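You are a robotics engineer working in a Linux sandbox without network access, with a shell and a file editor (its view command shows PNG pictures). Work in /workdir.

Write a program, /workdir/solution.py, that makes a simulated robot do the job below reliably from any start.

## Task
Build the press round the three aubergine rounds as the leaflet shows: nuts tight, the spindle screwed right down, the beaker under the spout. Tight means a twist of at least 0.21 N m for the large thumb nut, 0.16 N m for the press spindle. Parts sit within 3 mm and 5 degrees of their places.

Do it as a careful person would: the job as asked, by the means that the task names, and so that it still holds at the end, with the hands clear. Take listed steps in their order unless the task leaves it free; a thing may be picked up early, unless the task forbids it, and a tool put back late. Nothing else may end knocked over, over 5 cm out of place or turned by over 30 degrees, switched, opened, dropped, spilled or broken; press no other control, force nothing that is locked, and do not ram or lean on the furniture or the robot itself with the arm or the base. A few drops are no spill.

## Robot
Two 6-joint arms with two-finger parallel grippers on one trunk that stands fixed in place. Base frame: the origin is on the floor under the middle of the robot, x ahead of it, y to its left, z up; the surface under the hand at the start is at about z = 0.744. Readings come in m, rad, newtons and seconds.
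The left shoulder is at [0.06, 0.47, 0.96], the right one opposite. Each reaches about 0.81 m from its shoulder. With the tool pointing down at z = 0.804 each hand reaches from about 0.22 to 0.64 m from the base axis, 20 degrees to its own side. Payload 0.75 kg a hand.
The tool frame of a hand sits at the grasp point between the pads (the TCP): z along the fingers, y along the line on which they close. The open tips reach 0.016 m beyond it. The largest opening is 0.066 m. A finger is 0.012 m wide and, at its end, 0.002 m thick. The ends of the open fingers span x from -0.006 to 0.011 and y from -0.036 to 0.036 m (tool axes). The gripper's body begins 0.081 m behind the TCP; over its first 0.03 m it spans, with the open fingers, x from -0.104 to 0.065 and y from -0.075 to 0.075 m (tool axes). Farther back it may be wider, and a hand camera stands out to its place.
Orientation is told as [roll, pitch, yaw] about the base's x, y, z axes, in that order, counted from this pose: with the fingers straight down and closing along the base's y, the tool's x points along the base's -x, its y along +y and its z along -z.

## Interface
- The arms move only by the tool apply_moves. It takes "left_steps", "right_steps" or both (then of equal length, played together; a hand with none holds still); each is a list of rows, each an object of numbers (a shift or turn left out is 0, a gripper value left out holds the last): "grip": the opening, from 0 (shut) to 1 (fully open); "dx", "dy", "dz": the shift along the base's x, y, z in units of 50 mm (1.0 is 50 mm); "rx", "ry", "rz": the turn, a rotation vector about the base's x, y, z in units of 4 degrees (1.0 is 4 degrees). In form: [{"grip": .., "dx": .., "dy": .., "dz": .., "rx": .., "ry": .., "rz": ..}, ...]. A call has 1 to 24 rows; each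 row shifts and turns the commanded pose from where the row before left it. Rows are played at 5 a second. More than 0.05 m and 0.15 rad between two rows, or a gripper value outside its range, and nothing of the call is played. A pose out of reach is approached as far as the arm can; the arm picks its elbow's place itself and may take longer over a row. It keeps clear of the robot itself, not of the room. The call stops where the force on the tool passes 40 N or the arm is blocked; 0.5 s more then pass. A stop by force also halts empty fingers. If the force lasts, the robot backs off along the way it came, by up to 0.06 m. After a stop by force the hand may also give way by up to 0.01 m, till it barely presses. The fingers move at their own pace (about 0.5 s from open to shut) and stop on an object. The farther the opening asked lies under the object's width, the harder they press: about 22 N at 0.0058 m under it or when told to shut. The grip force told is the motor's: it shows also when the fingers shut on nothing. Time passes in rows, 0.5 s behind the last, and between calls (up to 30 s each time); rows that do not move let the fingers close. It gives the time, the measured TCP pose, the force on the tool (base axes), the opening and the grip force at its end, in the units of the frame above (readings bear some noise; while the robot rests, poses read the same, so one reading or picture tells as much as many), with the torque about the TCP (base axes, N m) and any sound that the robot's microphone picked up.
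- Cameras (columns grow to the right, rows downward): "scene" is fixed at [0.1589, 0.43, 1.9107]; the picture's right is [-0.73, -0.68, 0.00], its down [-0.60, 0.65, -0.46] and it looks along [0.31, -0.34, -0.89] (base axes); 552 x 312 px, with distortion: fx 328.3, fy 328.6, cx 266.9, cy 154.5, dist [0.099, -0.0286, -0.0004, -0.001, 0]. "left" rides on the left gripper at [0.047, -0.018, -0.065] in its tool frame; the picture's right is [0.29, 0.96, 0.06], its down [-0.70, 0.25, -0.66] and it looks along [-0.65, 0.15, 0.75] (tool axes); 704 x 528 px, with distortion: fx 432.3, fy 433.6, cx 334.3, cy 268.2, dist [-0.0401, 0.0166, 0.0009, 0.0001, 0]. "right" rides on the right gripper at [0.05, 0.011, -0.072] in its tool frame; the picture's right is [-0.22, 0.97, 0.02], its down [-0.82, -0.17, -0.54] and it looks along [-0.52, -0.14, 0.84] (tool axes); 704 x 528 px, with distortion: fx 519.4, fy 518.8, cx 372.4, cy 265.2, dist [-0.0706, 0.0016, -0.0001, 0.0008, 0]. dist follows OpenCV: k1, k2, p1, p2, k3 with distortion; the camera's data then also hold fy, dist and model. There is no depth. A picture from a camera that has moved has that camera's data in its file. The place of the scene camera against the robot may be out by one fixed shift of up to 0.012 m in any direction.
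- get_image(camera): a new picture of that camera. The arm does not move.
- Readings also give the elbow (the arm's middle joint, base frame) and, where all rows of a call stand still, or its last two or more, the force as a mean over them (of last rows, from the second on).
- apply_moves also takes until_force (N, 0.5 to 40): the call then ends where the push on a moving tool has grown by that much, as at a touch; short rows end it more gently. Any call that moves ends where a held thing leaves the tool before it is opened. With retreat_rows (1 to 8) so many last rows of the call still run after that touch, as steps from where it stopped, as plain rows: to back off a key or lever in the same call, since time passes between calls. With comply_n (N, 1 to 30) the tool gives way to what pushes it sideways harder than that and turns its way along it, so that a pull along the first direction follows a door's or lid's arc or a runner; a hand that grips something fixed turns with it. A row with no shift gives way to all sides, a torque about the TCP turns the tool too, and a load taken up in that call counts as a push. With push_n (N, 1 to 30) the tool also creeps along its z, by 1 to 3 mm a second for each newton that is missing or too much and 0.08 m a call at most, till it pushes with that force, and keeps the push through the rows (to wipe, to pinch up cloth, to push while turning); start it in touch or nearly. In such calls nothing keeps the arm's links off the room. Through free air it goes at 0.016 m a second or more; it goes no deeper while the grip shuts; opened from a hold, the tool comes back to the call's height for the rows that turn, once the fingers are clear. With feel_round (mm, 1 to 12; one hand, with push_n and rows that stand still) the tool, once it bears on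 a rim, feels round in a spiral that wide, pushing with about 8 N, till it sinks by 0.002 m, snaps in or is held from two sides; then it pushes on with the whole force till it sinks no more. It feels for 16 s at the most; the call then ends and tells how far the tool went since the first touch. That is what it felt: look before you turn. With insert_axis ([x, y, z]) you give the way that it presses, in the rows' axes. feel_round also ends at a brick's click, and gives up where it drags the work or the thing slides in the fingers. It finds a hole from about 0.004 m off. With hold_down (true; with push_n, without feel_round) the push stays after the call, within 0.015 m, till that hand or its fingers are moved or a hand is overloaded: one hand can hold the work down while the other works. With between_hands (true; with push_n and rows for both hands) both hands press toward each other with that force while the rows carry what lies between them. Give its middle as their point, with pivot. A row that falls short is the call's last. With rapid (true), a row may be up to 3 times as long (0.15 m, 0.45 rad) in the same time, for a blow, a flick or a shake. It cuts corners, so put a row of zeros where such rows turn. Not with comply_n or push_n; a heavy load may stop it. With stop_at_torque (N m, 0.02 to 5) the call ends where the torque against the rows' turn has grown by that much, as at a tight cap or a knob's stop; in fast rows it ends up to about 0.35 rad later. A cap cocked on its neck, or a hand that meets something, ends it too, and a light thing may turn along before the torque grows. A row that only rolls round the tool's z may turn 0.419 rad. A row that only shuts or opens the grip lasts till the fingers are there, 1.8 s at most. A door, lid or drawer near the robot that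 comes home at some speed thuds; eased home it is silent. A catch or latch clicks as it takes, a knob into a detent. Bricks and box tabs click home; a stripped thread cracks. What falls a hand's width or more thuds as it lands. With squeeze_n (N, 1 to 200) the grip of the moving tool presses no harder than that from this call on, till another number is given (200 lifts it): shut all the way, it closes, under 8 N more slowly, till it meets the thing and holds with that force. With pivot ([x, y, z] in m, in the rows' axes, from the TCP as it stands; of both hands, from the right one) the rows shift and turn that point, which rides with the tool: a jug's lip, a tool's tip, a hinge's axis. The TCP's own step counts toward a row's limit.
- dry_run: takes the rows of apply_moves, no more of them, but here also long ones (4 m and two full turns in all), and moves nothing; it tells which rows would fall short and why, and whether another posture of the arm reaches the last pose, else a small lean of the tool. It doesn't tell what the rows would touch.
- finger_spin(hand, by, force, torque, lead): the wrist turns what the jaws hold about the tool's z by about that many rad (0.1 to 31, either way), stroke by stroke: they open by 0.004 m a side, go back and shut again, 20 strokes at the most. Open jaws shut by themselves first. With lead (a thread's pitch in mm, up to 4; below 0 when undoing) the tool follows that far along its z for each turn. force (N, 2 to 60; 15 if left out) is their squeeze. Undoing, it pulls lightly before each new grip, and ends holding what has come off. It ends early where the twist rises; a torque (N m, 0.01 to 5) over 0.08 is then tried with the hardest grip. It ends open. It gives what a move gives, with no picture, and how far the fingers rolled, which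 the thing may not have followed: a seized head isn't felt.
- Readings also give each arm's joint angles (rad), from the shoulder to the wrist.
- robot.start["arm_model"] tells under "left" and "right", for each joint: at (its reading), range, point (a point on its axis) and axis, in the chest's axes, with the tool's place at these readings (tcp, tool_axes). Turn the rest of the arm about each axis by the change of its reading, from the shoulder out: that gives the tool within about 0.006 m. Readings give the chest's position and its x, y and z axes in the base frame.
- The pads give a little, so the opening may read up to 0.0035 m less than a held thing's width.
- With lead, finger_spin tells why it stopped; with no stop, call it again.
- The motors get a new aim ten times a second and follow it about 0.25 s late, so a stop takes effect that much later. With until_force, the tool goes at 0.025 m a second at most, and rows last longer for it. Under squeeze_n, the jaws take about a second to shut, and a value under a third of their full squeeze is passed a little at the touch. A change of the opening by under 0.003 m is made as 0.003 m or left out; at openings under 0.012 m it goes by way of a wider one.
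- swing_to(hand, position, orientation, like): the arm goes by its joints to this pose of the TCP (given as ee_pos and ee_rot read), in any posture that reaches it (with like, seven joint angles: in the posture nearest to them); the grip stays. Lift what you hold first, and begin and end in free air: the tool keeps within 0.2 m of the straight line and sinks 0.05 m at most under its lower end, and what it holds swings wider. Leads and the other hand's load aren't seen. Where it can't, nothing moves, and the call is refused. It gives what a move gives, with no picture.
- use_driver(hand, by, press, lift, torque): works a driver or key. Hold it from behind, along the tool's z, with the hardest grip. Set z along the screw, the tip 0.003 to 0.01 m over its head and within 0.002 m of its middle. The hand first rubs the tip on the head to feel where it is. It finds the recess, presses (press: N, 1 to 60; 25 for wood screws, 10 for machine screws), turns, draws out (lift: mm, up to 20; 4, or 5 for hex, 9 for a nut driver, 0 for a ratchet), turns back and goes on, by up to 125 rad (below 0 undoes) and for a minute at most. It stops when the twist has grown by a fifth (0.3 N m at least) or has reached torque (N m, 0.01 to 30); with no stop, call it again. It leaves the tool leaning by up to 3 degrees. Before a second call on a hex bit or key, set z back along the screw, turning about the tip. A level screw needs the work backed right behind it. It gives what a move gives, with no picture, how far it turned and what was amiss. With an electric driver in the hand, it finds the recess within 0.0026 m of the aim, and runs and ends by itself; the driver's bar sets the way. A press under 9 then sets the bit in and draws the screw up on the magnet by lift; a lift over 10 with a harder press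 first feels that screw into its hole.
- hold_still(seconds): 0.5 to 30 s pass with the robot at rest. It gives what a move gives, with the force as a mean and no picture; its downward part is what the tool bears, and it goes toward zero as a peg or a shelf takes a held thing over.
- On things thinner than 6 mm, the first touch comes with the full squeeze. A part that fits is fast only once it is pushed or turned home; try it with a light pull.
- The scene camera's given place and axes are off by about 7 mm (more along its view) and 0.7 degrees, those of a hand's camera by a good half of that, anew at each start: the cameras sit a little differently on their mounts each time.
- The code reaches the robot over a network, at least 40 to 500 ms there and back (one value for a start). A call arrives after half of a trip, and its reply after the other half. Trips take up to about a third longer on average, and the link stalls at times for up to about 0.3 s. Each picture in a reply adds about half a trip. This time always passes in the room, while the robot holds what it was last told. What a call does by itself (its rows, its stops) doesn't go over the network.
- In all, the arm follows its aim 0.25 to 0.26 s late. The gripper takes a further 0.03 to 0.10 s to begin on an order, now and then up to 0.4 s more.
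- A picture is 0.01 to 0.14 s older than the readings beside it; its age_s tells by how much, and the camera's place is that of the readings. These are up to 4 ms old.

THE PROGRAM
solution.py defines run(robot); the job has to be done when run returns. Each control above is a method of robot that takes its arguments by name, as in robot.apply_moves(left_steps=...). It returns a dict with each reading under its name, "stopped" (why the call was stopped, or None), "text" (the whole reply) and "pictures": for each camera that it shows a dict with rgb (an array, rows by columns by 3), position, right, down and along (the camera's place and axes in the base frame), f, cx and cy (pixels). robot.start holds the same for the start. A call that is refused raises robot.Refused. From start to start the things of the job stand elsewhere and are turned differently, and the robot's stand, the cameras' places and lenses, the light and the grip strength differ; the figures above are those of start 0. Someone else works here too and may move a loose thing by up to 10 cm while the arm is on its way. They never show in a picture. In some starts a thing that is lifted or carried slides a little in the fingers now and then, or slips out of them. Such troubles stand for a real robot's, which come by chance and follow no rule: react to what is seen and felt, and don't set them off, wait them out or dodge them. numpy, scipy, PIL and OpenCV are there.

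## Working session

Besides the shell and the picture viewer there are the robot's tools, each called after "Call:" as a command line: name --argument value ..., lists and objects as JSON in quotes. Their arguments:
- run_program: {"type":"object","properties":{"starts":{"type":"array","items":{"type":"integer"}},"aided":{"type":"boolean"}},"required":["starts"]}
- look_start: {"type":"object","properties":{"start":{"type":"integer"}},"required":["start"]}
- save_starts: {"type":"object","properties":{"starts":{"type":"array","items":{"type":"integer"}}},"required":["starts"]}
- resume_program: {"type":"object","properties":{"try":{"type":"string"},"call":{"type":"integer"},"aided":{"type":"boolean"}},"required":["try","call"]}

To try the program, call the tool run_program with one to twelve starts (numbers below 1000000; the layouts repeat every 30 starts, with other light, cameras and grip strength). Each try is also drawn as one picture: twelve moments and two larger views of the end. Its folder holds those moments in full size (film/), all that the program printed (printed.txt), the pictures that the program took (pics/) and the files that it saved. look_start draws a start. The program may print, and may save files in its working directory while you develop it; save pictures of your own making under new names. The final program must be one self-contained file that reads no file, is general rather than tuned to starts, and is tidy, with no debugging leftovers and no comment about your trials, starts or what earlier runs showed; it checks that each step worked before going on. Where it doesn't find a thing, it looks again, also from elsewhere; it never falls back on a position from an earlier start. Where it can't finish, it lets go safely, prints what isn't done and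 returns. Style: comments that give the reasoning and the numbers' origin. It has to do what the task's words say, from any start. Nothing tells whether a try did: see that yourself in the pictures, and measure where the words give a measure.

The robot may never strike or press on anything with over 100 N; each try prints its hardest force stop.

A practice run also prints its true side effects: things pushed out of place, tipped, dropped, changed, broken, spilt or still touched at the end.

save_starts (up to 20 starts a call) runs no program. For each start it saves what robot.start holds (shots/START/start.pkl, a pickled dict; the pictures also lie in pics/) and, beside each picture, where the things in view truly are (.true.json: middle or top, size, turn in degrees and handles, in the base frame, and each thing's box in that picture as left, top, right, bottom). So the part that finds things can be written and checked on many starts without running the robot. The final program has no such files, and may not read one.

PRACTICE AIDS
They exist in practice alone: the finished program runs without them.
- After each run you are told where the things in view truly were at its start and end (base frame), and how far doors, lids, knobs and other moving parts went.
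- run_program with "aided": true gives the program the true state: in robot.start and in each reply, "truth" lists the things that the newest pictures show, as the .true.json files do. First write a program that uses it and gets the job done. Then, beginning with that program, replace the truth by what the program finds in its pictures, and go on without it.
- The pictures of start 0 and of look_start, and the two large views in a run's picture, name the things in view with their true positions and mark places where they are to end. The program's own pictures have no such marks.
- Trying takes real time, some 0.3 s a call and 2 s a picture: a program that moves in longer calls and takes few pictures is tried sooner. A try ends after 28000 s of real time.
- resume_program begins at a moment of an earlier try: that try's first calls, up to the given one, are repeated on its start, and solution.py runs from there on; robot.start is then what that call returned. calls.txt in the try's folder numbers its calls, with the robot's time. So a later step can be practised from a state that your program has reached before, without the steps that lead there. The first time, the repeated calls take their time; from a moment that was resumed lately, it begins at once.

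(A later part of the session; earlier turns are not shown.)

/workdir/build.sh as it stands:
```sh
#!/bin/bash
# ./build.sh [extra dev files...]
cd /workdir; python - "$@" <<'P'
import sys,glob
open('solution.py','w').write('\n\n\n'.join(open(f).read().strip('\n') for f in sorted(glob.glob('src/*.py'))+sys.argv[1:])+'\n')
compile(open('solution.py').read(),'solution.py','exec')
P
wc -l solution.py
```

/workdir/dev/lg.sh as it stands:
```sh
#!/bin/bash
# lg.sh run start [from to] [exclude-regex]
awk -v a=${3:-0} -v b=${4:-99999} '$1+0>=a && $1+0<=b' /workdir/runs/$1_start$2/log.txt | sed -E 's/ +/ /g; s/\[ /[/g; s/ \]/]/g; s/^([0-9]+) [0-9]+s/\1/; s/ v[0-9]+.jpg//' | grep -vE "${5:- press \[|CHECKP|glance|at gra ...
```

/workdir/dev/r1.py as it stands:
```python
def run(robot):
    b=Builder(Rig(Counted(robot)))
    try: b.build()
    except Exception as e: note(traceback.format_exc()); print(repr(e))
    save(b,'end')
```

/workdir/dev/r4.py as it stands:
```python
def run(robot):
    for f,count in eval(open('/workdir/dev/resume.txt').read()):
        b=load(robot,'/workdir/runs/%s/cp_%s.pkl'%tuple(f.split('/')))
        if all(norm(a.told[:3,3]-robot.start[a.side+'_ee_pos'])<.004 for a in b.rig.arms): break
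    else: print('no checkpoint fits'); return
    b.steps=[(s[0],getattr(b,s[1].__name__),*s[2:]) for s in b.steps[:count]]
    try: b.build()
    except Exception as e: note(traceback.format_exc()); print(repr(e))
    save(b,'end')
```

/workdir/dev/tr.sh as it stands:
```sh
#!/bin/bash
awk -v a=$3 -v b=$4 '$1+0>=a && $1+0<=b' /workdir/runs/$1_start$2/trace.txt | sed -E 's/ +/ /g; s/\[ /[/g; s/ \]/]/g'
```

Call:
resume_program --try "034_start22" --call 325 --aided true

```text
start 22: the program ran to its end; ended at 906 s after 75 calls; force stops 0; side effects: ap base was pushed out of place; picture: runs/039_start22/film.png
truly, at the start (base frame, m): aubergine round middle [0.424, -0.011, 0.766], turned 153.0 degrees; aubergine round middle [0.453, -0.091, 0.766], turned -83.0 degrees; aubergine round middle [0.463, -0.176, 0.766], turned -83.0 degrees; post sleeve middle [0.597, -0.274, 0.757], turned 9.0 degrees; post sleeve middle [0.664, -0.26, 0.769], turned 176.0 degrees; press hoop middle [0.696, -0.13, 0.764], turned 76.0 degrees; press stave middle [0.402, 0.328, 0.804], turned 97.0 degrees; press stave middle [0.396, 0.384, 0.804], turned 97.0 degrees; press stave middle [0.389, 0.441, 0.804], turned 97.0 degrees; press stave middle [0.382, 0.497, 0.804], turned -83.0 degrees; press stave middle [0.466, 0.335, 0.804], turned 97.0 degrees; press stave middle [0.46, 0.392, 0.804], turned 97.0 degrees; press stave middle [0.428, 0.449, 0.804], turned 93.0 degrees; press stave middle [0.427, 0.495, 0.804], turned 97.0 degrees; pressing plate middle [0.543, -0.06, 0.776], turned 167.0 degrees; press crossbar middle [0.532, 0.422, 0.765], turned -73.0 degrees
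truly, at the end (base frame, m): aubergine round middle [0.417, 0.179, 0.836], turned -1.0 degrees; aubergine round middle [0.417, 0.179, 0.853], turned 2.0 degrees; aubergine round middle [0.417, 0.178, 0.87], turned 2.0 degrees; post sleeve middle [0.452, 0.106, 0.841], turned 94.0 degrees; post sleeve middle [0.382, 0.252, 0.841], turned 64.0 degrees; press hoop middle [0.417, 0.179, 0.872], turned 116.0 degrees; press stave middle [0.401, 0.328, 0.804], turned 97.0 degrees; press stave middle [0.395, 0.384, 0.804], turned 97.0 degrees; press stave middle [0.388, 0.441, 0.804], turned 97.0 degrees; press stave middle [0.382, 0.497, 0.804], turned -83.0 degrees; press stave middle [0.465, 0.335, 0.804], turned 97.0 degrees; press stave middle [0.459, 0.392, 0.804], turned 97.0 degrees; press stave middle [0.427, 0.449, 0.804], turned 93.0 degrees; press stave middle [0.426, 0.495, 0.804], turned 97.0 degrees; pressing plate middle [0.542, -0.06, 0.776], turned 167.0 degrees; press crossbar middle [0.531, 0.422, 0.765], turned -73.0 degrees
```

```bash
cd /workdir; dev/lg.sh 039 22 330 | head -30; dev/tr.sh 039 22 336 342
```

```text
332 followed hoop [0.52 0.49 0.42] [-0.34 -0.8 0.69 -1.59 1.63 4.88]
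337 plan hoop right 17.245 3.803 [0.53 0.3 -0.79] [0.58 0.17 -0.8] True 
341 gripped 3.900 3.803 [-0.12 0.37 -0.17 0.97 2.66 3.08] 
341 nearer [(inf, 0), (np.int64(22), 22), (np.int64(15), 15), (np.int64(12), 12), (np.int64(11), 11), (np.int64(10), 10), (np.int6
350 followed hoop [0.53 0.5 0.45] [-1.02 0. 0.44 10.17 8.86 -8.39]
363 followed hoop [0.57] [-0.43 -1.25 0.1 -1.67 3.73 12.97]
367 plan hoop left 3.320 3.803 [-0.22 -0.13 -0.97] [0.25 -0.07 -0.97] False 
370 gripped 3.900 3.803 [-0.66 -0.38 0.21 -3.01 2.88 2.83] 
371 turn 0.156 
378 followed hoop [0.56] [0.53 -0.04 0.09 -8.52 -14.44 -5.65]
387 followed hoop [0.56] [0.19 -0.46 0.08 -6.88 -5.02 -3.28]
389 peck [0. 0.] [-0.26 0.54 -4.32] [2.8 -1.7 3.8] 
390 placed [-1.1 0.44 0.72 1.5 0.66 -7.2] 
398 followed hoop [0.62] [-0.51 0.22 0.05 0.74 -1.44 -6.16]
398 checked 0.561 0.365 [-0.36 0.42 0.05] 
398 NEXT [] 
336 776 r 2 F 1 [2.74 2.01 4.11 6.62 -15.61 3.77] dq [0.5 1.05 -9.12 0.92 -9.21 -2.77] way [1 -1 -1 -1 -1 1] q [0.42 1.15 0.63 -0.07 0.72 0.21] F [18.5, 7.8, -6.2] [-0.1, 0.28, 0.02] 14.0
337 777 r 2 F 1 [0.2 0.08 2.17 0.22 3.1 -1.81] dq [-0.07 0.97 -10.57 2.15 12.41 -0.42] way [-1 -1 1 0 1 1] q [0.42 1.15 0.63 -0.07 0.74 0.21] F [-9.5, -4.1, -3.9] [0.03, -0.25, 0.06] 14.0
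339 779 r 5 T 1 [-0.05 -0.1 3.2 -1.3 -4.17 2.76] dq [0.08 -10.25 11.38 -2.01 -4.61 -1.92] way [0 1 -1 -1 -1 1] q [0.42 1.19 0.65 -0.08 0.68 0.22] F [-24.2, -11.7, 5.2] [-0.07, 0.33, 0.0] 14.0
340 780 r 2 T 1 [-0.65 0.48 -0.35 1.97 -0.3 1.81] dq [0.39 -3.55 8.8 2.39 -6.53 -1.46] way [0 1 -1 1 1 0] q [0.42 1.19 0.64 -0.07 0.68 0.22] F [-29.4, -12.8, 3.9] [0.06, -0.26, 0.02] 14.0
342 783 r 11 T 1 [1.92 0.45 0.83 2.52 -0.72 2.05] dq [-1.71 5.72 -14.19 9.81 5.94 -10.93] way [1 -1 1 -1 -1 1] q [0.41 1.04 0.95 -0.1 0.53 0.25] F [26.5, 10.7, -8.2] [-0.09, 0.39, -0.11] 3.9
```

```bash
cd /workdir && df -h /workdir | tail -1; du -sh runs
./build.sh dev/h.py dev/r1.py
```

```text
/dev/vda        252G   11G   71G  13% /
8.7G	runs
2459 solution.py
```

Call:
run_program --starts '[66,69,71,74,83,76,64,70,86]' --aided true

```text
start 66: the program ran to its end; ended at 725 s after 248 calls; force stops 0; side effects: ap base was pushed out of place; picture: runs/040_start66/film.png
truly, at the start (base frame, m): aubergine round middle [0.432, -0.163, 0.758], turned -76.0 degrees; aubergine round middle [0.459, -0.218, 0.758], turned -92.0 degrees; aubergine round middle [0.455, -0.301, 0.758], turned -92.0 degrees; post sleeve middle [0.594, -0.297, 0.773], turned 178.0 degrees; post sleeve middle [0.515, -0.301, 0.773], turned -2.0 degrees; press hoop middle [0.654, -0.231, 0.756], turned 99.0 degrees; press stave middle [0.474, 0.193, 0.796], turned 87.0 degrees; press stave middle [0.476, 0.249, 0.796], turned 88.0 degrees; press stave middle [0.478, 0.304, 0.796], turned 89.0 degrees; press stave middle [0.481, 0.359, 0.796], turned -92.0 degrees; press stave middle [0.537, 0.191, 0.796], turned -90.0 degrees; press stave middle [0.517, 0.233, 0.796], turned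 94.0 degrees; press stave middle [0.52, 0.295, 0.796], turned 95.0 degrees; press stave middle [0.543, 0.357, 0.796], turned 88.0 degrees; pressing plate middle [0.532, -0.232, 0.768], turned 11.0 degrees; press crossbar middle [0.6, 0.452, 0.755], turned 109.0 degrees
truly, at the end (base frame, m): aubergine round middle [0.418, -0.17, 0.758], turned -75.0 degrees; aubergine round middle [0.455, -0.217, 0.758], turned -92.0 degrees; aubergine round middle [0.452, -0.3, 0.758], turned -92.0 degrees; post sleeve middle [0.591, -0.297, 0.773], turned 178.0 degrees; post sleeve middle [0.511, -0.3, 0.773], turned -2.0 degrees; press hoop middle [0.651, -0.23, 0.756], turned 99.0 degrees; press stave middle [0.47, 0.193, 0.796], turned 88.0 degrees; press stave middle [0.472, 0.249, 0.796], turned 88.0 degrees; press stave middle [0.474, 0.304, 0.796], turned 89.0 degrees; press stave middle [0.476, 0.36, 0.796], turned -92.0 degrees; press stave middle [0.532, 0.191, 0.796], turned -90.0 degrees; press stave middle [0.513, 0.234, 0.796], turned 94.0 degrees; press stave middle [0.516, 0.295, 0.796], turned 95.0 degrees; press stave middle [0.539, 0.357, 0.796], turned 88.0 degrees; pressing plate middle [0.529, -0.232, 0.768], turned 11.0 degrees; press crossbar middle [0.596, 0.453, 0.755], turned 107.0 degrees
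Stopped: the aubergine round does not lie right in the fingers. Not done: fit aubergine round, fit aubergine round, fit aubergine round, fit sleeve, fit sleeve, fit hoop, fit stave, fit stave, fit stave, fit stave, fit stave, fit stave, fit stave, fit stave, fit pressing plate, fit crossbar, fit thumb nut, tighten thumb nut, fit thumb nut, tighten thumb nut, fit spindle, tighten spindle, slide the press back, fit beaker

start 69: the program ran to its end; ended at 1221 s after 474 calls; force stops 0; side effects: ap base was pushed out of place; the hand isn't clear of ap stave; picture: runs/040_start69/film.png
truly, at the start (base frame, m): aubergine round middle [0.497, -0.119, 0.759], turned 82.0 degrees; aubergine round middle [0.478, -0.223, 0.759], turned -90.0 degrees; aubergine round middle [0.479, -0.306, 0.759], turned -90.0 degrees; post sleeve middle [0.606, -0.398, 0.763], turned 93.0 degrees; post sleeve middle [0.688, -0.377, 0.774], turned -105.0 degrees; press hoop middle [0.678, -0.252, 0.757], turned -66.0 degrees; press stave middle [0.473, 0.191, 0.797], turned 94.0 degrees; press stave middle [0.448, 0.237, 0.797], turned 94.0 degrees; press stave middle [0.496, 0.292, 0.797], turned 75.0 degrees; press stave middle [0.472, 0.358, 0.797], turned -90.0 degrees; press stave middle [0.512, 0.205, 0.797], turned 83.0 degrees; press stave middle [0.536, 0.247, 0.797], turned 90.0 degrees; press stave middle [0.535, 0.303, 0.797], turned 90.0 degrees; press stave middle [0.535, 0.359, 0.797], turned 90.0 degrees; pressing plate middle [0.56, -0.23, 0.769], turned 28.0 degrees; press crossbar middle [0.615, 0.465, 0.752], turned -9.0 degrees
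truly, at the end (base frame, m): aubergine round middle [0.474, 0.044, 0.861], turned 29.0 degrees; aubergine round middle [0.474, 0.044, 0.828], turned 5.0 degrees; aubergine round middle [0.473, 0.044, 0.844], turned 5.0 degrees; post sleeve middle [0.447, 0.118, 0.833], turned -171.0 degrees; post sleeve middle [0.499, -0.031, 0.833], turned -25.0 degrees; press hoop middle [0.474, 0.044, 0.863], turned -72.0 degrees; press stave middle [0.467, 0.192, 0.797], turned 94.0 degrees; press stave middle [0.511, 0.026, 0.851], turned 64.0 degrees; press stave middle [0.49, 0.293, 0.797], turned 75.0 degrees; press stave middle [0.465, 0.359, 0.797], turned -89.0 degrees; press stave middle [0.506, 0.205, 0.797], turned 83.0 degrees; press stave middle [0.53, 0.248, 0.797], turned 91.0 degrees; press stave middle [0.529, 0.304, 0.797], turned 91.0 degrees; press stave middle [0.487, 0.003, 0.851], turned -161.0 degrees; pressing plate middle [0.556, -0.229, 0.769], turned 28.0 degrees; press crossbar middle [0.616, 0.468, 0.747], turned -8.0 degrees
Stopped: the left arm has no way to get there. Not done: fit stave, fit stave, fit stave, fit stave, fit stave, fit stave, fit stave, fit pressing plate, fit crossbar, fit thumb nut, tighten thumb nut, fit thumb nut, tighten thumb nut, fit spindle, tighten spindle, slide the press back, fit beaker
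The hands could not be cleared: the left arm has no way to get there

start 71: the program ran to its end; ended at 3305 s after 1434 calls; force stops 0; side effects: none; picture: runs/040_start71/film.png
truly, at the start (base frame, m): aubergine round middle [0.494, -0.083, 0.769], turned -162.0 degrees; aubergine round middle [0.51, -0.21, 0.769], turned -88.0 degrees; aubergine round middle [0.513, -0.295, 0.769], turned -88.0 degrees; post sleeve middle [0.658, -0.396, 0.772], turned -63.0 degrees; post sleeve middle [0.572, -0.311, 0.784], turned -39.0 degrees; press hoop middle [0.774, -0.326, 0.765], turned -101.0 degrees; press stave middle [0.47, 0.21, 0.808], turned 80.0 degrees; press stave middle [0.463, 0.271, 0.808], turned 72.0 degrees; press stave middle [0.489, 0.325, 0.808], turned -85.0 degrees; press stave middle [0.487, 0.382, 0.808], turned -88.0 degrees; press stave middle [0.557, 0.214, 0.808], turned 92.0 degrees; press stave middle [0.531, 0.266, 0.808], turned -91.0 degrees; press stave middle [0.533, 0.32, 0.808], turned 94.0 degrees; press stave middle [0.551, 0.384, 0.808], turned 92.0 degrees; pressing plate middle [0.589, -0.213, 0.779], turned 157.0 degrees; press crossbar middle [0.616, 0.27, 0.768], turned 105.0 degrees
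truly, at the end (base frame, m): aubergine round middle [0.584, 0.045, 0.839], turned 3.0 degrees; post sleeve middle [0.588, -0.037, 0.845], turned -26.0 degrees; post sleeve middle [0.584, 0.125, 0.845], turned -88.0 degrees; press hoop middle [0.585, 0.045, 0.875], turned -88.0 degrees; press stave middle [0.554, 0.075, 0.863], turned 46.0 degrees; press stave middle [0.555, 0.013, 0.863], turned 137.0 degrees; press stave middle [0.615, 0.076, 0.863], turned 136.0 degrees; press stave middle [0.586, 0.001, 0.863], turned 1.0 degrees; press stave middle [0.542, 0.044, 0.863], turned 92.0 degrees; press stave middle [0.628, 0.045, 0.863], turned -89.0 degrees; press stave middle [0.585, 0.088, 0.863], turned -179.0 degrees; pressing plate middle [0.585, 0.046, 0.9], turned 131.0 degrees; press crossbar middle [0.585, 0.045, 0.948], turned 92.0 degrees; drip beaker middle [0.499, 0.042, 0.784], turned 75.0 degrees; large thumb nut middle [0.583, 0.125, 0.962], turned -129.0 degrees; large thumb nut middle [0.587, -0.036, 0.962], turned 158.0 degrees

start 74: the program ran to its end; ended at 3457 s after 1436 calls; force stops 0; side effects: none; picture: runs/040_start74/film.png
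truly, at the start (base frame, m): aubergine round middle [0.451, -0.043, 0.765], turned -130.0 degrees; aubergine round middle [0.474, -0.143, 0.765], turned -89.0 degrees; aubergine round middle [0.476, -0.23, 0.765], turned -89.0 degrees; post sleeve middle [0.533, -0.222, 0.78], turned 143.0 degrees; post sleeve middle [0.594, -0.279, 0.78], turned 172.0 degrees; press hoop middle [0.692, -0.151, 0.763], turned -57.0 degrees; press stave middle [0.436, 0.287, 0.804], turned 105.0 degrees; press stave middle [0.464, 0.344, 0.804], turned 91.0 degrees; press stave middle [0.463, 0.402, 0.804], turned 91.0 degrees; press stave middle [0.462, 0.46, 0.804], turned -89.0 degrees; press stave middle [0.53, 0.288, 0.804], turned -90.0 degrees; press stave middle [0.508, 0.335, 0.804], turned 92.0 degrees; press stave middle [0.528, 0.403, 0.804], turned 91.0 degrees; press stave middle [0.549, 0.457, 0.804], turned 99.0 degrees; pressing plate middle [0.573, -0.122, 0.775], turned -10.0 degrees; press crossbar middle [0.624, 0.318, 0.764], turned -70.0 degrees
truly, at the end (base frame, m): post sleeve middle [0.555, 0.035, 0.842], turned 106.0 degrees; post sleeve middle [0.556, 0.2, 0.842], turned 23.0 degrees; press hoop middle [0.555, 0.118, 0.873], turned -90.0 degrees; press stave middle [0.523, 0.086, 0.86], turned 135.0 degrees; press stave middle [0.6, 0.117, 0.86], turned -90.0 degrees; press stave middle [0.555, 0.162, 0.86], turned -1.0 degrees; press stave middle [0.524, 0.149, 0.86], turned -135.0 degrees; press stave middle [0.51, 0.118, 0.86], turned 90.0 degrees; press stave middle [0.554, 0.073, 0.86], turned 179.0 degrees; pressing plate middle [0.556, 0.118, 0.899], turned 37.0 degrees; press crossbar middle [0.555, 0.117, 0.947], turned -90.0 degrees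; drip beaker middle [0.468, 0.118, 0.78], turned 15.0 degrees; large thumb nut middle [0.555, 0.2, 0.962], turned 21.0 degrees; large thumb nut middle [0.554, 0.036, 0.962], turned 141.0 degrees; press spindle middle [0.555, 0.117, 0.955], turned 166.0 degrees

start 83: the program ran to its end; ended at 2854 s after 1301 calls; force stops 0; side effects: none; picture: runs/040_start83/film.png
truly, at the start (base frame, m): aubergine round middle [0.477, -0.141, 0.754], turned 133.0 degrees; aubergine round middle [0.472, -0.231, 0.754], turned -87.0 degrees; aubergine round middle [0.476, -0.32, 0.754], turned -87.0 degrees; post sleeve middle [0.612, -0.31, 0.77], turned 166.0 degrees; post sleeve middle [0.611, -0.375, 0.77], turned 174.0 degrees; press hoop middle [0.685, -0.243, 0.752], turned 81.0 degrees; press stave middle [0.449, 0.211, 0.794], turned 93.0 degrees; press stave middle [0.446, 0.271, 0.794], turned 93.0 degrees; press stave middle [0.443, 0.33, 0.794], turned 93.0 degrees; press stave middle [0.44, 0.39, 0.794], turned -87.0 degrees; press stave middle [0.516, 0.214, 0.794], turned 93.0 degrees; press stave middle [0.487, 0.273, 0.794], turned 110.0 degrees; press stave middle [0.511, 0.333, 0.794], turned 93.0 degrees; press stave middle [0.508, 0.393, 0.794], turned 93.0 degrees; pressing plate middle [0.574, -0.247, 0.765], turned 50.0 degrees; press crossbar middle [0.618, 0.43, 0.753], turned 169.0 degrees
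truly, at the end (base frame, m): post sleeve middle [0.551, -0.046, 0.833], turned -168.0 degrees; post sleeve middle [0.544, 0.122, 0.833], turned 131.0 degrees; press hoop middle [0.548, 0.037, 0.865], turned 92.0 degrees; press stave middle [0.513, 0.069, 0.852], turned -133.0 degrees; press stave middle [0.501, 0.036, 0.852], turned 93.0 degrees; press stave middle [0.545, 0.083, 0.852], turned 2.0 degrees; press stave middle [0.516, 0.004, 0.852], turned 139.0 degrees; press stave middle [0.593, 0.04, 0.852], turned -88.0 degrees; press stave middle [0.549, -0.008, 0.852], turned -178.0 degrees; pressing plate middle [0.548, 0.037, 0.892], turned 7.0 degrees; press crossbar middle [0.547, 0.037, 0.942], turned 92.0 degrees; drip beaker middle [0.458, 0.033, 0.77], turned -96.0 degrees; large thumb nut middle [0.551, -0.047, 0.957], turned -73.0 degrees; large thumb nut middle [0.544, 0.122, 0.957], turned 108.0 degrees; press spindle middle [0.547, 0.037, 0.95], turned -169.0 degrees

start 76: the program ran to its end; ended at 3452 s after 1468 calls; force stops 0; side effects: none; picture: runs/040_start76/film.png
truly, at the start (base frame, m): aubergine round middle [0.443, -0.081, 0.756], turned 154.0 degrees; aubergine round middle [0.467, -0.157, 0.756], turned -90.0 degrees; aubergine round middle [0.467, -0.247, 0.756], turned -90.0 degrees; post sleeve middle [0.65, -0.316, 0.772], turned -25.0 degrees; post sleeve middle [0.574, -0.328, 0.772], turned -56.0 degrees; press hoop middle [0.742, -0.214, 0.754], turned -93.0 degrees; press stave middle [0.462, 0.288, 0.797], turned 90.0 degrees; press stave middle [0.438, 0.337, 0.797], turned 101.0 degrees; press stave middle [0.461, 0.408, 0.797], turned 90.0 degrees; press stave middle [0.461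, 0.468, 0.797], turned -90.0 degrees; press stave middle [0.53, 0.288, 0.797], turned 90.0 degrees; press stave middle [0.53, 0.348, 0.797], turned 90.0 degrees; press stave middle [0.529, 0.408, 0.797], turned 90.0 degrees; press stave middle [0.529, 0.468, 0.797], turned 90.0 degrees; pressing plate middle [0.558, -0.175, 0.767], turned -11.0 degrees; press crossbar middle [0.625, 0.373, 0.755], turned 86.0 degrees
truly, at the end (base frame, m): aubergine round middle [0.552, 0.114, 0.83], turned -166.0 degrees; post sleeve middle [0.555, 0.198, 0.836], turned -16.0 degrees; press hoop middle [0.552, 0.115, 0.868], turned -92.0 degrees; press stave middle [0.506, 0.116, 0.855], turned 87.0 degrees; press stave middle [0.518, 0.083, 0.855], turned 133.0 degrees; press stave middle [0.586, 0.145, 0.855], turned 133.0 degrees; press stave middle [0.554, 0.16, 0.855], turned 177.0 degrees; press stave middle [0.55, 0.068, 0.855], turned -3.0 degrees; press stave middle [0.521, 0.148, 0.855], turned 42.0 degrees; pressing plate middle [0.552, 0.116, 0.895], turned -73.0 degrees; press crossbar middle [0.551, 0.114, 0.945], turned 88.0 degrees; drip beaker middle [0.463, 0.118, 0.772], turned 79.0 degrees; large thumb nut middle [0.556, 0.199, 0.961], turned -97.0 degrees; large thumb nut middle [0.548, 0.029, 0.961], turned -24.0 degrees; press spindle middle [0.551, 0.114, 0.954], turned -69.0 degrees

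start 64: the program ran to its end; ended at 3235 s after 1424 calls; force stops 0; side effects: none; picture: runs/040_start64/film.png
truly, at the start (base frame, m): aubergine round middle [0.41, -0.257, 0.765], turned -87.0 degrees; aubergine round middle [0.408, -0.325, 0.765], turned -96.0 degrees; aubergine round middle [0.4, -0.408, 0.765], turned -96.0 degrees; post sleeve middle [0.52, -0.422, 0.78], turned -107.0 degrees; post sleeve middle [0.496, -0.525, 0.768], turned 22.0 degrees; press hoop middle [0.599, -0.36, 0.763], turned 94.0 degrees; press stave middle [0.449, 0.088, 0.803], turned 84.0 degrees; press stave middle [0.455, 0.144, 0.803], turned 84.0 degrees; press stave middle [0.46, 0.2, 0.803], turned 84.0 degrees; press stave middle [0.466, 0.255, 0.803], turned -96.0 degrees; press stave middle [0.512, 0.082, 0.803], turned 84.0 degrees; press stave middle [0.518, 0.138, 0.803], turned 84.0 degrees; press stave middle [0.523, 0.193, 0.803], turned 84.0 degrees; press stave middle [0.529, 0.249, 0.803], turned 84.0 degrees; pressing plate middle [0.497, -0.345, 0.775], turned 131.0 degrees; press crossbar middle [0.598, 0.194, 0.764], turned 75.0 degrees
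truly, at the end (base frame, m): aubergine round middle [0.515, -0.087, 0.867], turned -92.0 degrees; aubergine round middle [0.515, -0.088, 0.85], turned -102.0 degrees; aubergine round middle [0.514, -0.087, 0.834], turned -72.0 degrees; post sleeve middle [0.505, -0.167, 0.839], turned -12.0 degrees; post sleeve middle [0.523, -0.009, 0.839], turned -70.0 degrees; press hoop middle [0.514, -0.088, 0.869], turned 83.0 degrees; press stave middle [0.487, -0.054, 0.857], turned 38.0 degrees; press stave middle [0.547, -0.061, 0.857], turned 128.0 degrees; press stave middle [0.556, -0.092, 0.857], turned 83.0 degrees; press stave middle [0.51, -0.131, 0.857], turned -6.0 degrees; press stave middle [0.481, -0.115, 0.857], turned 129.0 degrees; press stave middle [0.541, -0.122, 0.857], turned -141.0 degrees; press stave middle [0.471, -0.083, 0.857], turned 83.0 degrees; press stave middle [0.519, -0.045, 0.857], turned 173.0 degrees; pressing plate middle [0.515, -0.087, 0.894], turned 156.0 degrees; press crossbar middle [0.514, -0.088, 0.941], turned 84.0 degrees

start 70: the program ran to its end; ended at 3323 s after 1362 calls; force stops 0; side effects: none; picture: runs/040_start70/film.png
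truly, at the start (base frame, m): aubergine round middle [0.483, -0.172, 0.767], turned -38.0 degrees; aubergine round middle [0.477, -0.246, 0.767], turned -91.0 degrees; aubergine round middle [0.475, -0.334, 0.767], turned -91.0 degrees; post sleeve middle [0.527, -0.359, 0.782], turned -147.0 degrees; post sleeve middle [0.577, -0.417, 0.782], turned -11.0 degrees; press hoop middle [0.709, -0.254, 0.765], turned -53.0 degrees; press stave middle [0.484, 0.188, 0.807], turned 89.0 degrees; press stave middle [0.485, 0.246, 0.807], turned 86.0 degrees; press stave middle [0.487, 0.305, 0.807], turned 89.0 degrees; press stave middle [0.488, 0.363, 0.807], turned -91.0 degrees; press stave middle [0.55, 0.186, 0.807], turned 89.0 degrees; press stave middle [0.528, 0.227, 0.807], turned -104.0 degrees; press stave middle [0.553, 0.303, 0.807], turned 87.0 degrees; press stave middle [0.554, 0.362, 0.807], turned 89.0 degrees; pressing plate middle [0.576, -0.259, 0.777], turned 44.0 degrees; press crossbar middle [0.641, 0.285, 0.766], turned -95.0 degrees
truly, at the end (base frame, m): post sleeve middle [0.569, -0.071, 0.845], turned -158.0 degrees; post sleeve middle [0.573, 0.094, 0.845], turned -69.0 degrees; press hoop middle [0.57, 0.011, 0.876], turned -91.0 degrees; press stave middle [0.539, 0.043, 0.863], turned 44.0 degrees; press stave middle [0.571, 0.056, 0.863], turned 178.0 degrees; press stave middle [0.525, 0.013, 0.863], turned 89.0 degrees; press stave middle [0.537, -0.02, 0.863], turned -46.0 degrees; press stave middle [0.614, 0.011, 0.863], turned 89.0 degrees; press stave middle [0.569, -0.033, 0.863], turned 177.0 degrees; pressing plate middle [0.57, 0.01, 0.902], turned -47.0 degrees; press crossbar middle [0.57, 0.011, 0.951], turned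 -91.0 degrees; drip beaker middle [0.481, 0.012, 0.782], turned -61.0 degrees; large thumb nut middle [0.572, 0.094, 0.966], turned 89.0 degrees; large thumb nut middle [0.568, -0.072, 0.966], turned 1.0 degrees; press spindle middle [0.57, 0.011, 0.959], turned 23.0 degrees

start 86: the simulator could not run this start; take another
```

```bash
cd /workdir; wc -l src/*.py dev/*.py
```

```text
   226 src/10_geometry.py
   116 src/20_shapes.py
   256 src/30_vision.py
    93 src/35_finding.py
    85 src/40_kinematics.py
   273 src/50_arms.py
   221 src/60_room.py
   158 src/62_kinds.py
   135 src/65_planning.py
   281 src/70_bench.py
   329 src/80_handling.py
   194 src/90_job.py
    10 dev/ag.py
   124 dev/d.py
    33 dev/e1.py
    39 dev/e2.py
    22 dev/e3.py
    42 dev/e4.py
    60 dev/e5.py
    72 dev/e6.py
    26 dev/e7.py
    52 dev/e8.py
    16 dev/ed.py
    28 dev/f1.py
    23 dev/fr.py
    18 dev/fr2.py
    19 dev/fr3.py
    20 dev/fr4.py
    19 dev/fr5.py
    62 dev/h.py
     1 dev/k.py
    37 dev/k1.py
    34 dev/k2.py
    30 dev/k3.py
    38 dev/l1.py
    15 dev/l2.py
    22 dev/l3.py
    12 dev/leaf.py
    27 dev/m1.py
    49 dev/m2.py
    23 dev/p1.py
    14 dev/p2.py
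    30 dev/p3.py
    27 dev/p4.py
    25 dev/parts.py
    13 dev/pk.py
    15 dev/plot.py
    18 dev/q1.py
    16 dev/q2.py
    13 dev/q3.py
    13 dev/q4.py
     3 dev/r0.py
     5 dev/r1.py
     9 dev/r2.py
    25 dev/r3.py
     9 dev/r4.py
    17 dev/r5.py
    17 dev/ro.py
    23 dev/rr.py
    14 dev/s1.py
    14 dev/s10.py
    18 dev/s11.py
    13 dev/s12.py
     6 dev/s13.py
    18 dev/s14.py
    19 dev/s15.py
    14 dev/s16.py
    14 dev/s2.py
    24 dev/s3.py
    11 dev/s4.py
    11 dev/s5.py
    12 dev/s6.py
    16 dev/s7.py
     4 dev/s8.py
    16 dev/s9.py
    15 dev/sc.py
    23 dev/st3.py
     4 dev/t.py
    11 dev/th.py
    11 dev/tt.py
     8 dev/u1.py
    13 dev/u2.py
     8 dev/undef.py
   155 dev/v0.py
    12 dev/vw.py
    23 dev/w1.py
    10 dev/w2.py
    28 dev/w3.py
    20 dev/w4.py
    20 dev/w5.py
    20 dev/w6.py
    21 dev/w7.py
    19 dev/w8.py
    11 dev/w9.py
    52 dev/x0.py
  4340 total
```

```bash
cd /workdir; cat dev/mi.sh; dev/mi.sh 040 | head -150
```

```text
#!/bin/bash
grep -E 'MISHAP|SOUND|SHORT|hunted|Traceback' runs/$1_start*/log.txt | sed -E "s/runs.$1_start//; s/.log.txt//; s/ [0-9]+s / /; s/MISHAP //; s/'//g; s/persist, //; s/ v[0-9]+.jpg//" | awk '{split($1,a,":"); k=$0; sub(/^[^ ]+ /,"",k); k=a[1]" "k; if(!(k in n)){o[++c]=k}; n[k]=n[k]" "a[2]} END{for(i=1;i<=c;i++) print o[i],"@"n[o[i]]}' | cut -c1-200
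64 the spindle is not where it was [fit, fetch, pick, follow, play, send]  @ 1186
64 hunted 0.299 0.273 0 @ 1198
64 the beaker is not where it was [fit, fetch, locate]  @ 1374
64 hunted 0.467 -0.222 0 @ 1387
66 the aubergine round is not where it was [fit, fetch, pick, follow, play, send]  @ 172
66 hunted 0.423 -0.157 0 @ 186
66 the aubergine round does not lie right in the fingers [fit, fetch, pick]  @ 199 246
66 the aubergine round is not where it was [fit, fetch, locate]  @ 206 222
66 hunted 0.299 -0.270 0 @ 218
66 hunted 0.448 -0.299 0 @ 234
69 the left arm has no way to get there [fit, examine, park, move]  @ 474
69 the left arm has no way to get there [recover, park, move]  @ 474 474 474 474 474 474 474 474 474
71 the sleeve is not where it was [fit, insert, move, follow, play, send]  @ 274
71 hunted 0.648 -0.256 0 @ 287
71 the stave does not sit in its place [fit]  @ 499
71 the thumb nut is not where it was [fit, fetch, locate]  @ 999
71 hunted 0.774 0.319 0 @ 1015
71 SOUND heard: thud  @ 1028
71 the thumb nut is not where it was [fit, fetch, set_down, move, follow, play, send]  @ 1028
71 hunted 0.730 0.228 0 @ 1041
74 something holds the right arm up [fit, insert, hover]  @ 187
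74 the pressing plate is not where it was [fit, fetch, pick, follow, play, send]  @ 800
74 hunted 0.578 -0.130 0 @ 814
76 the sleeve is not where it was [fit, insert, move, follow, play, send]  @ 353
76 hunted 0.645 -0.218 0 @ 367
83 the spindle is not where it was [fit, fetch, locate]  @ 1073
83 hunted 0.742 0.393 0 @ 1087
86 something holds the right arm up [fit, insert, hover]  @ 335
86 SOUND heard: thud  @ 338
```

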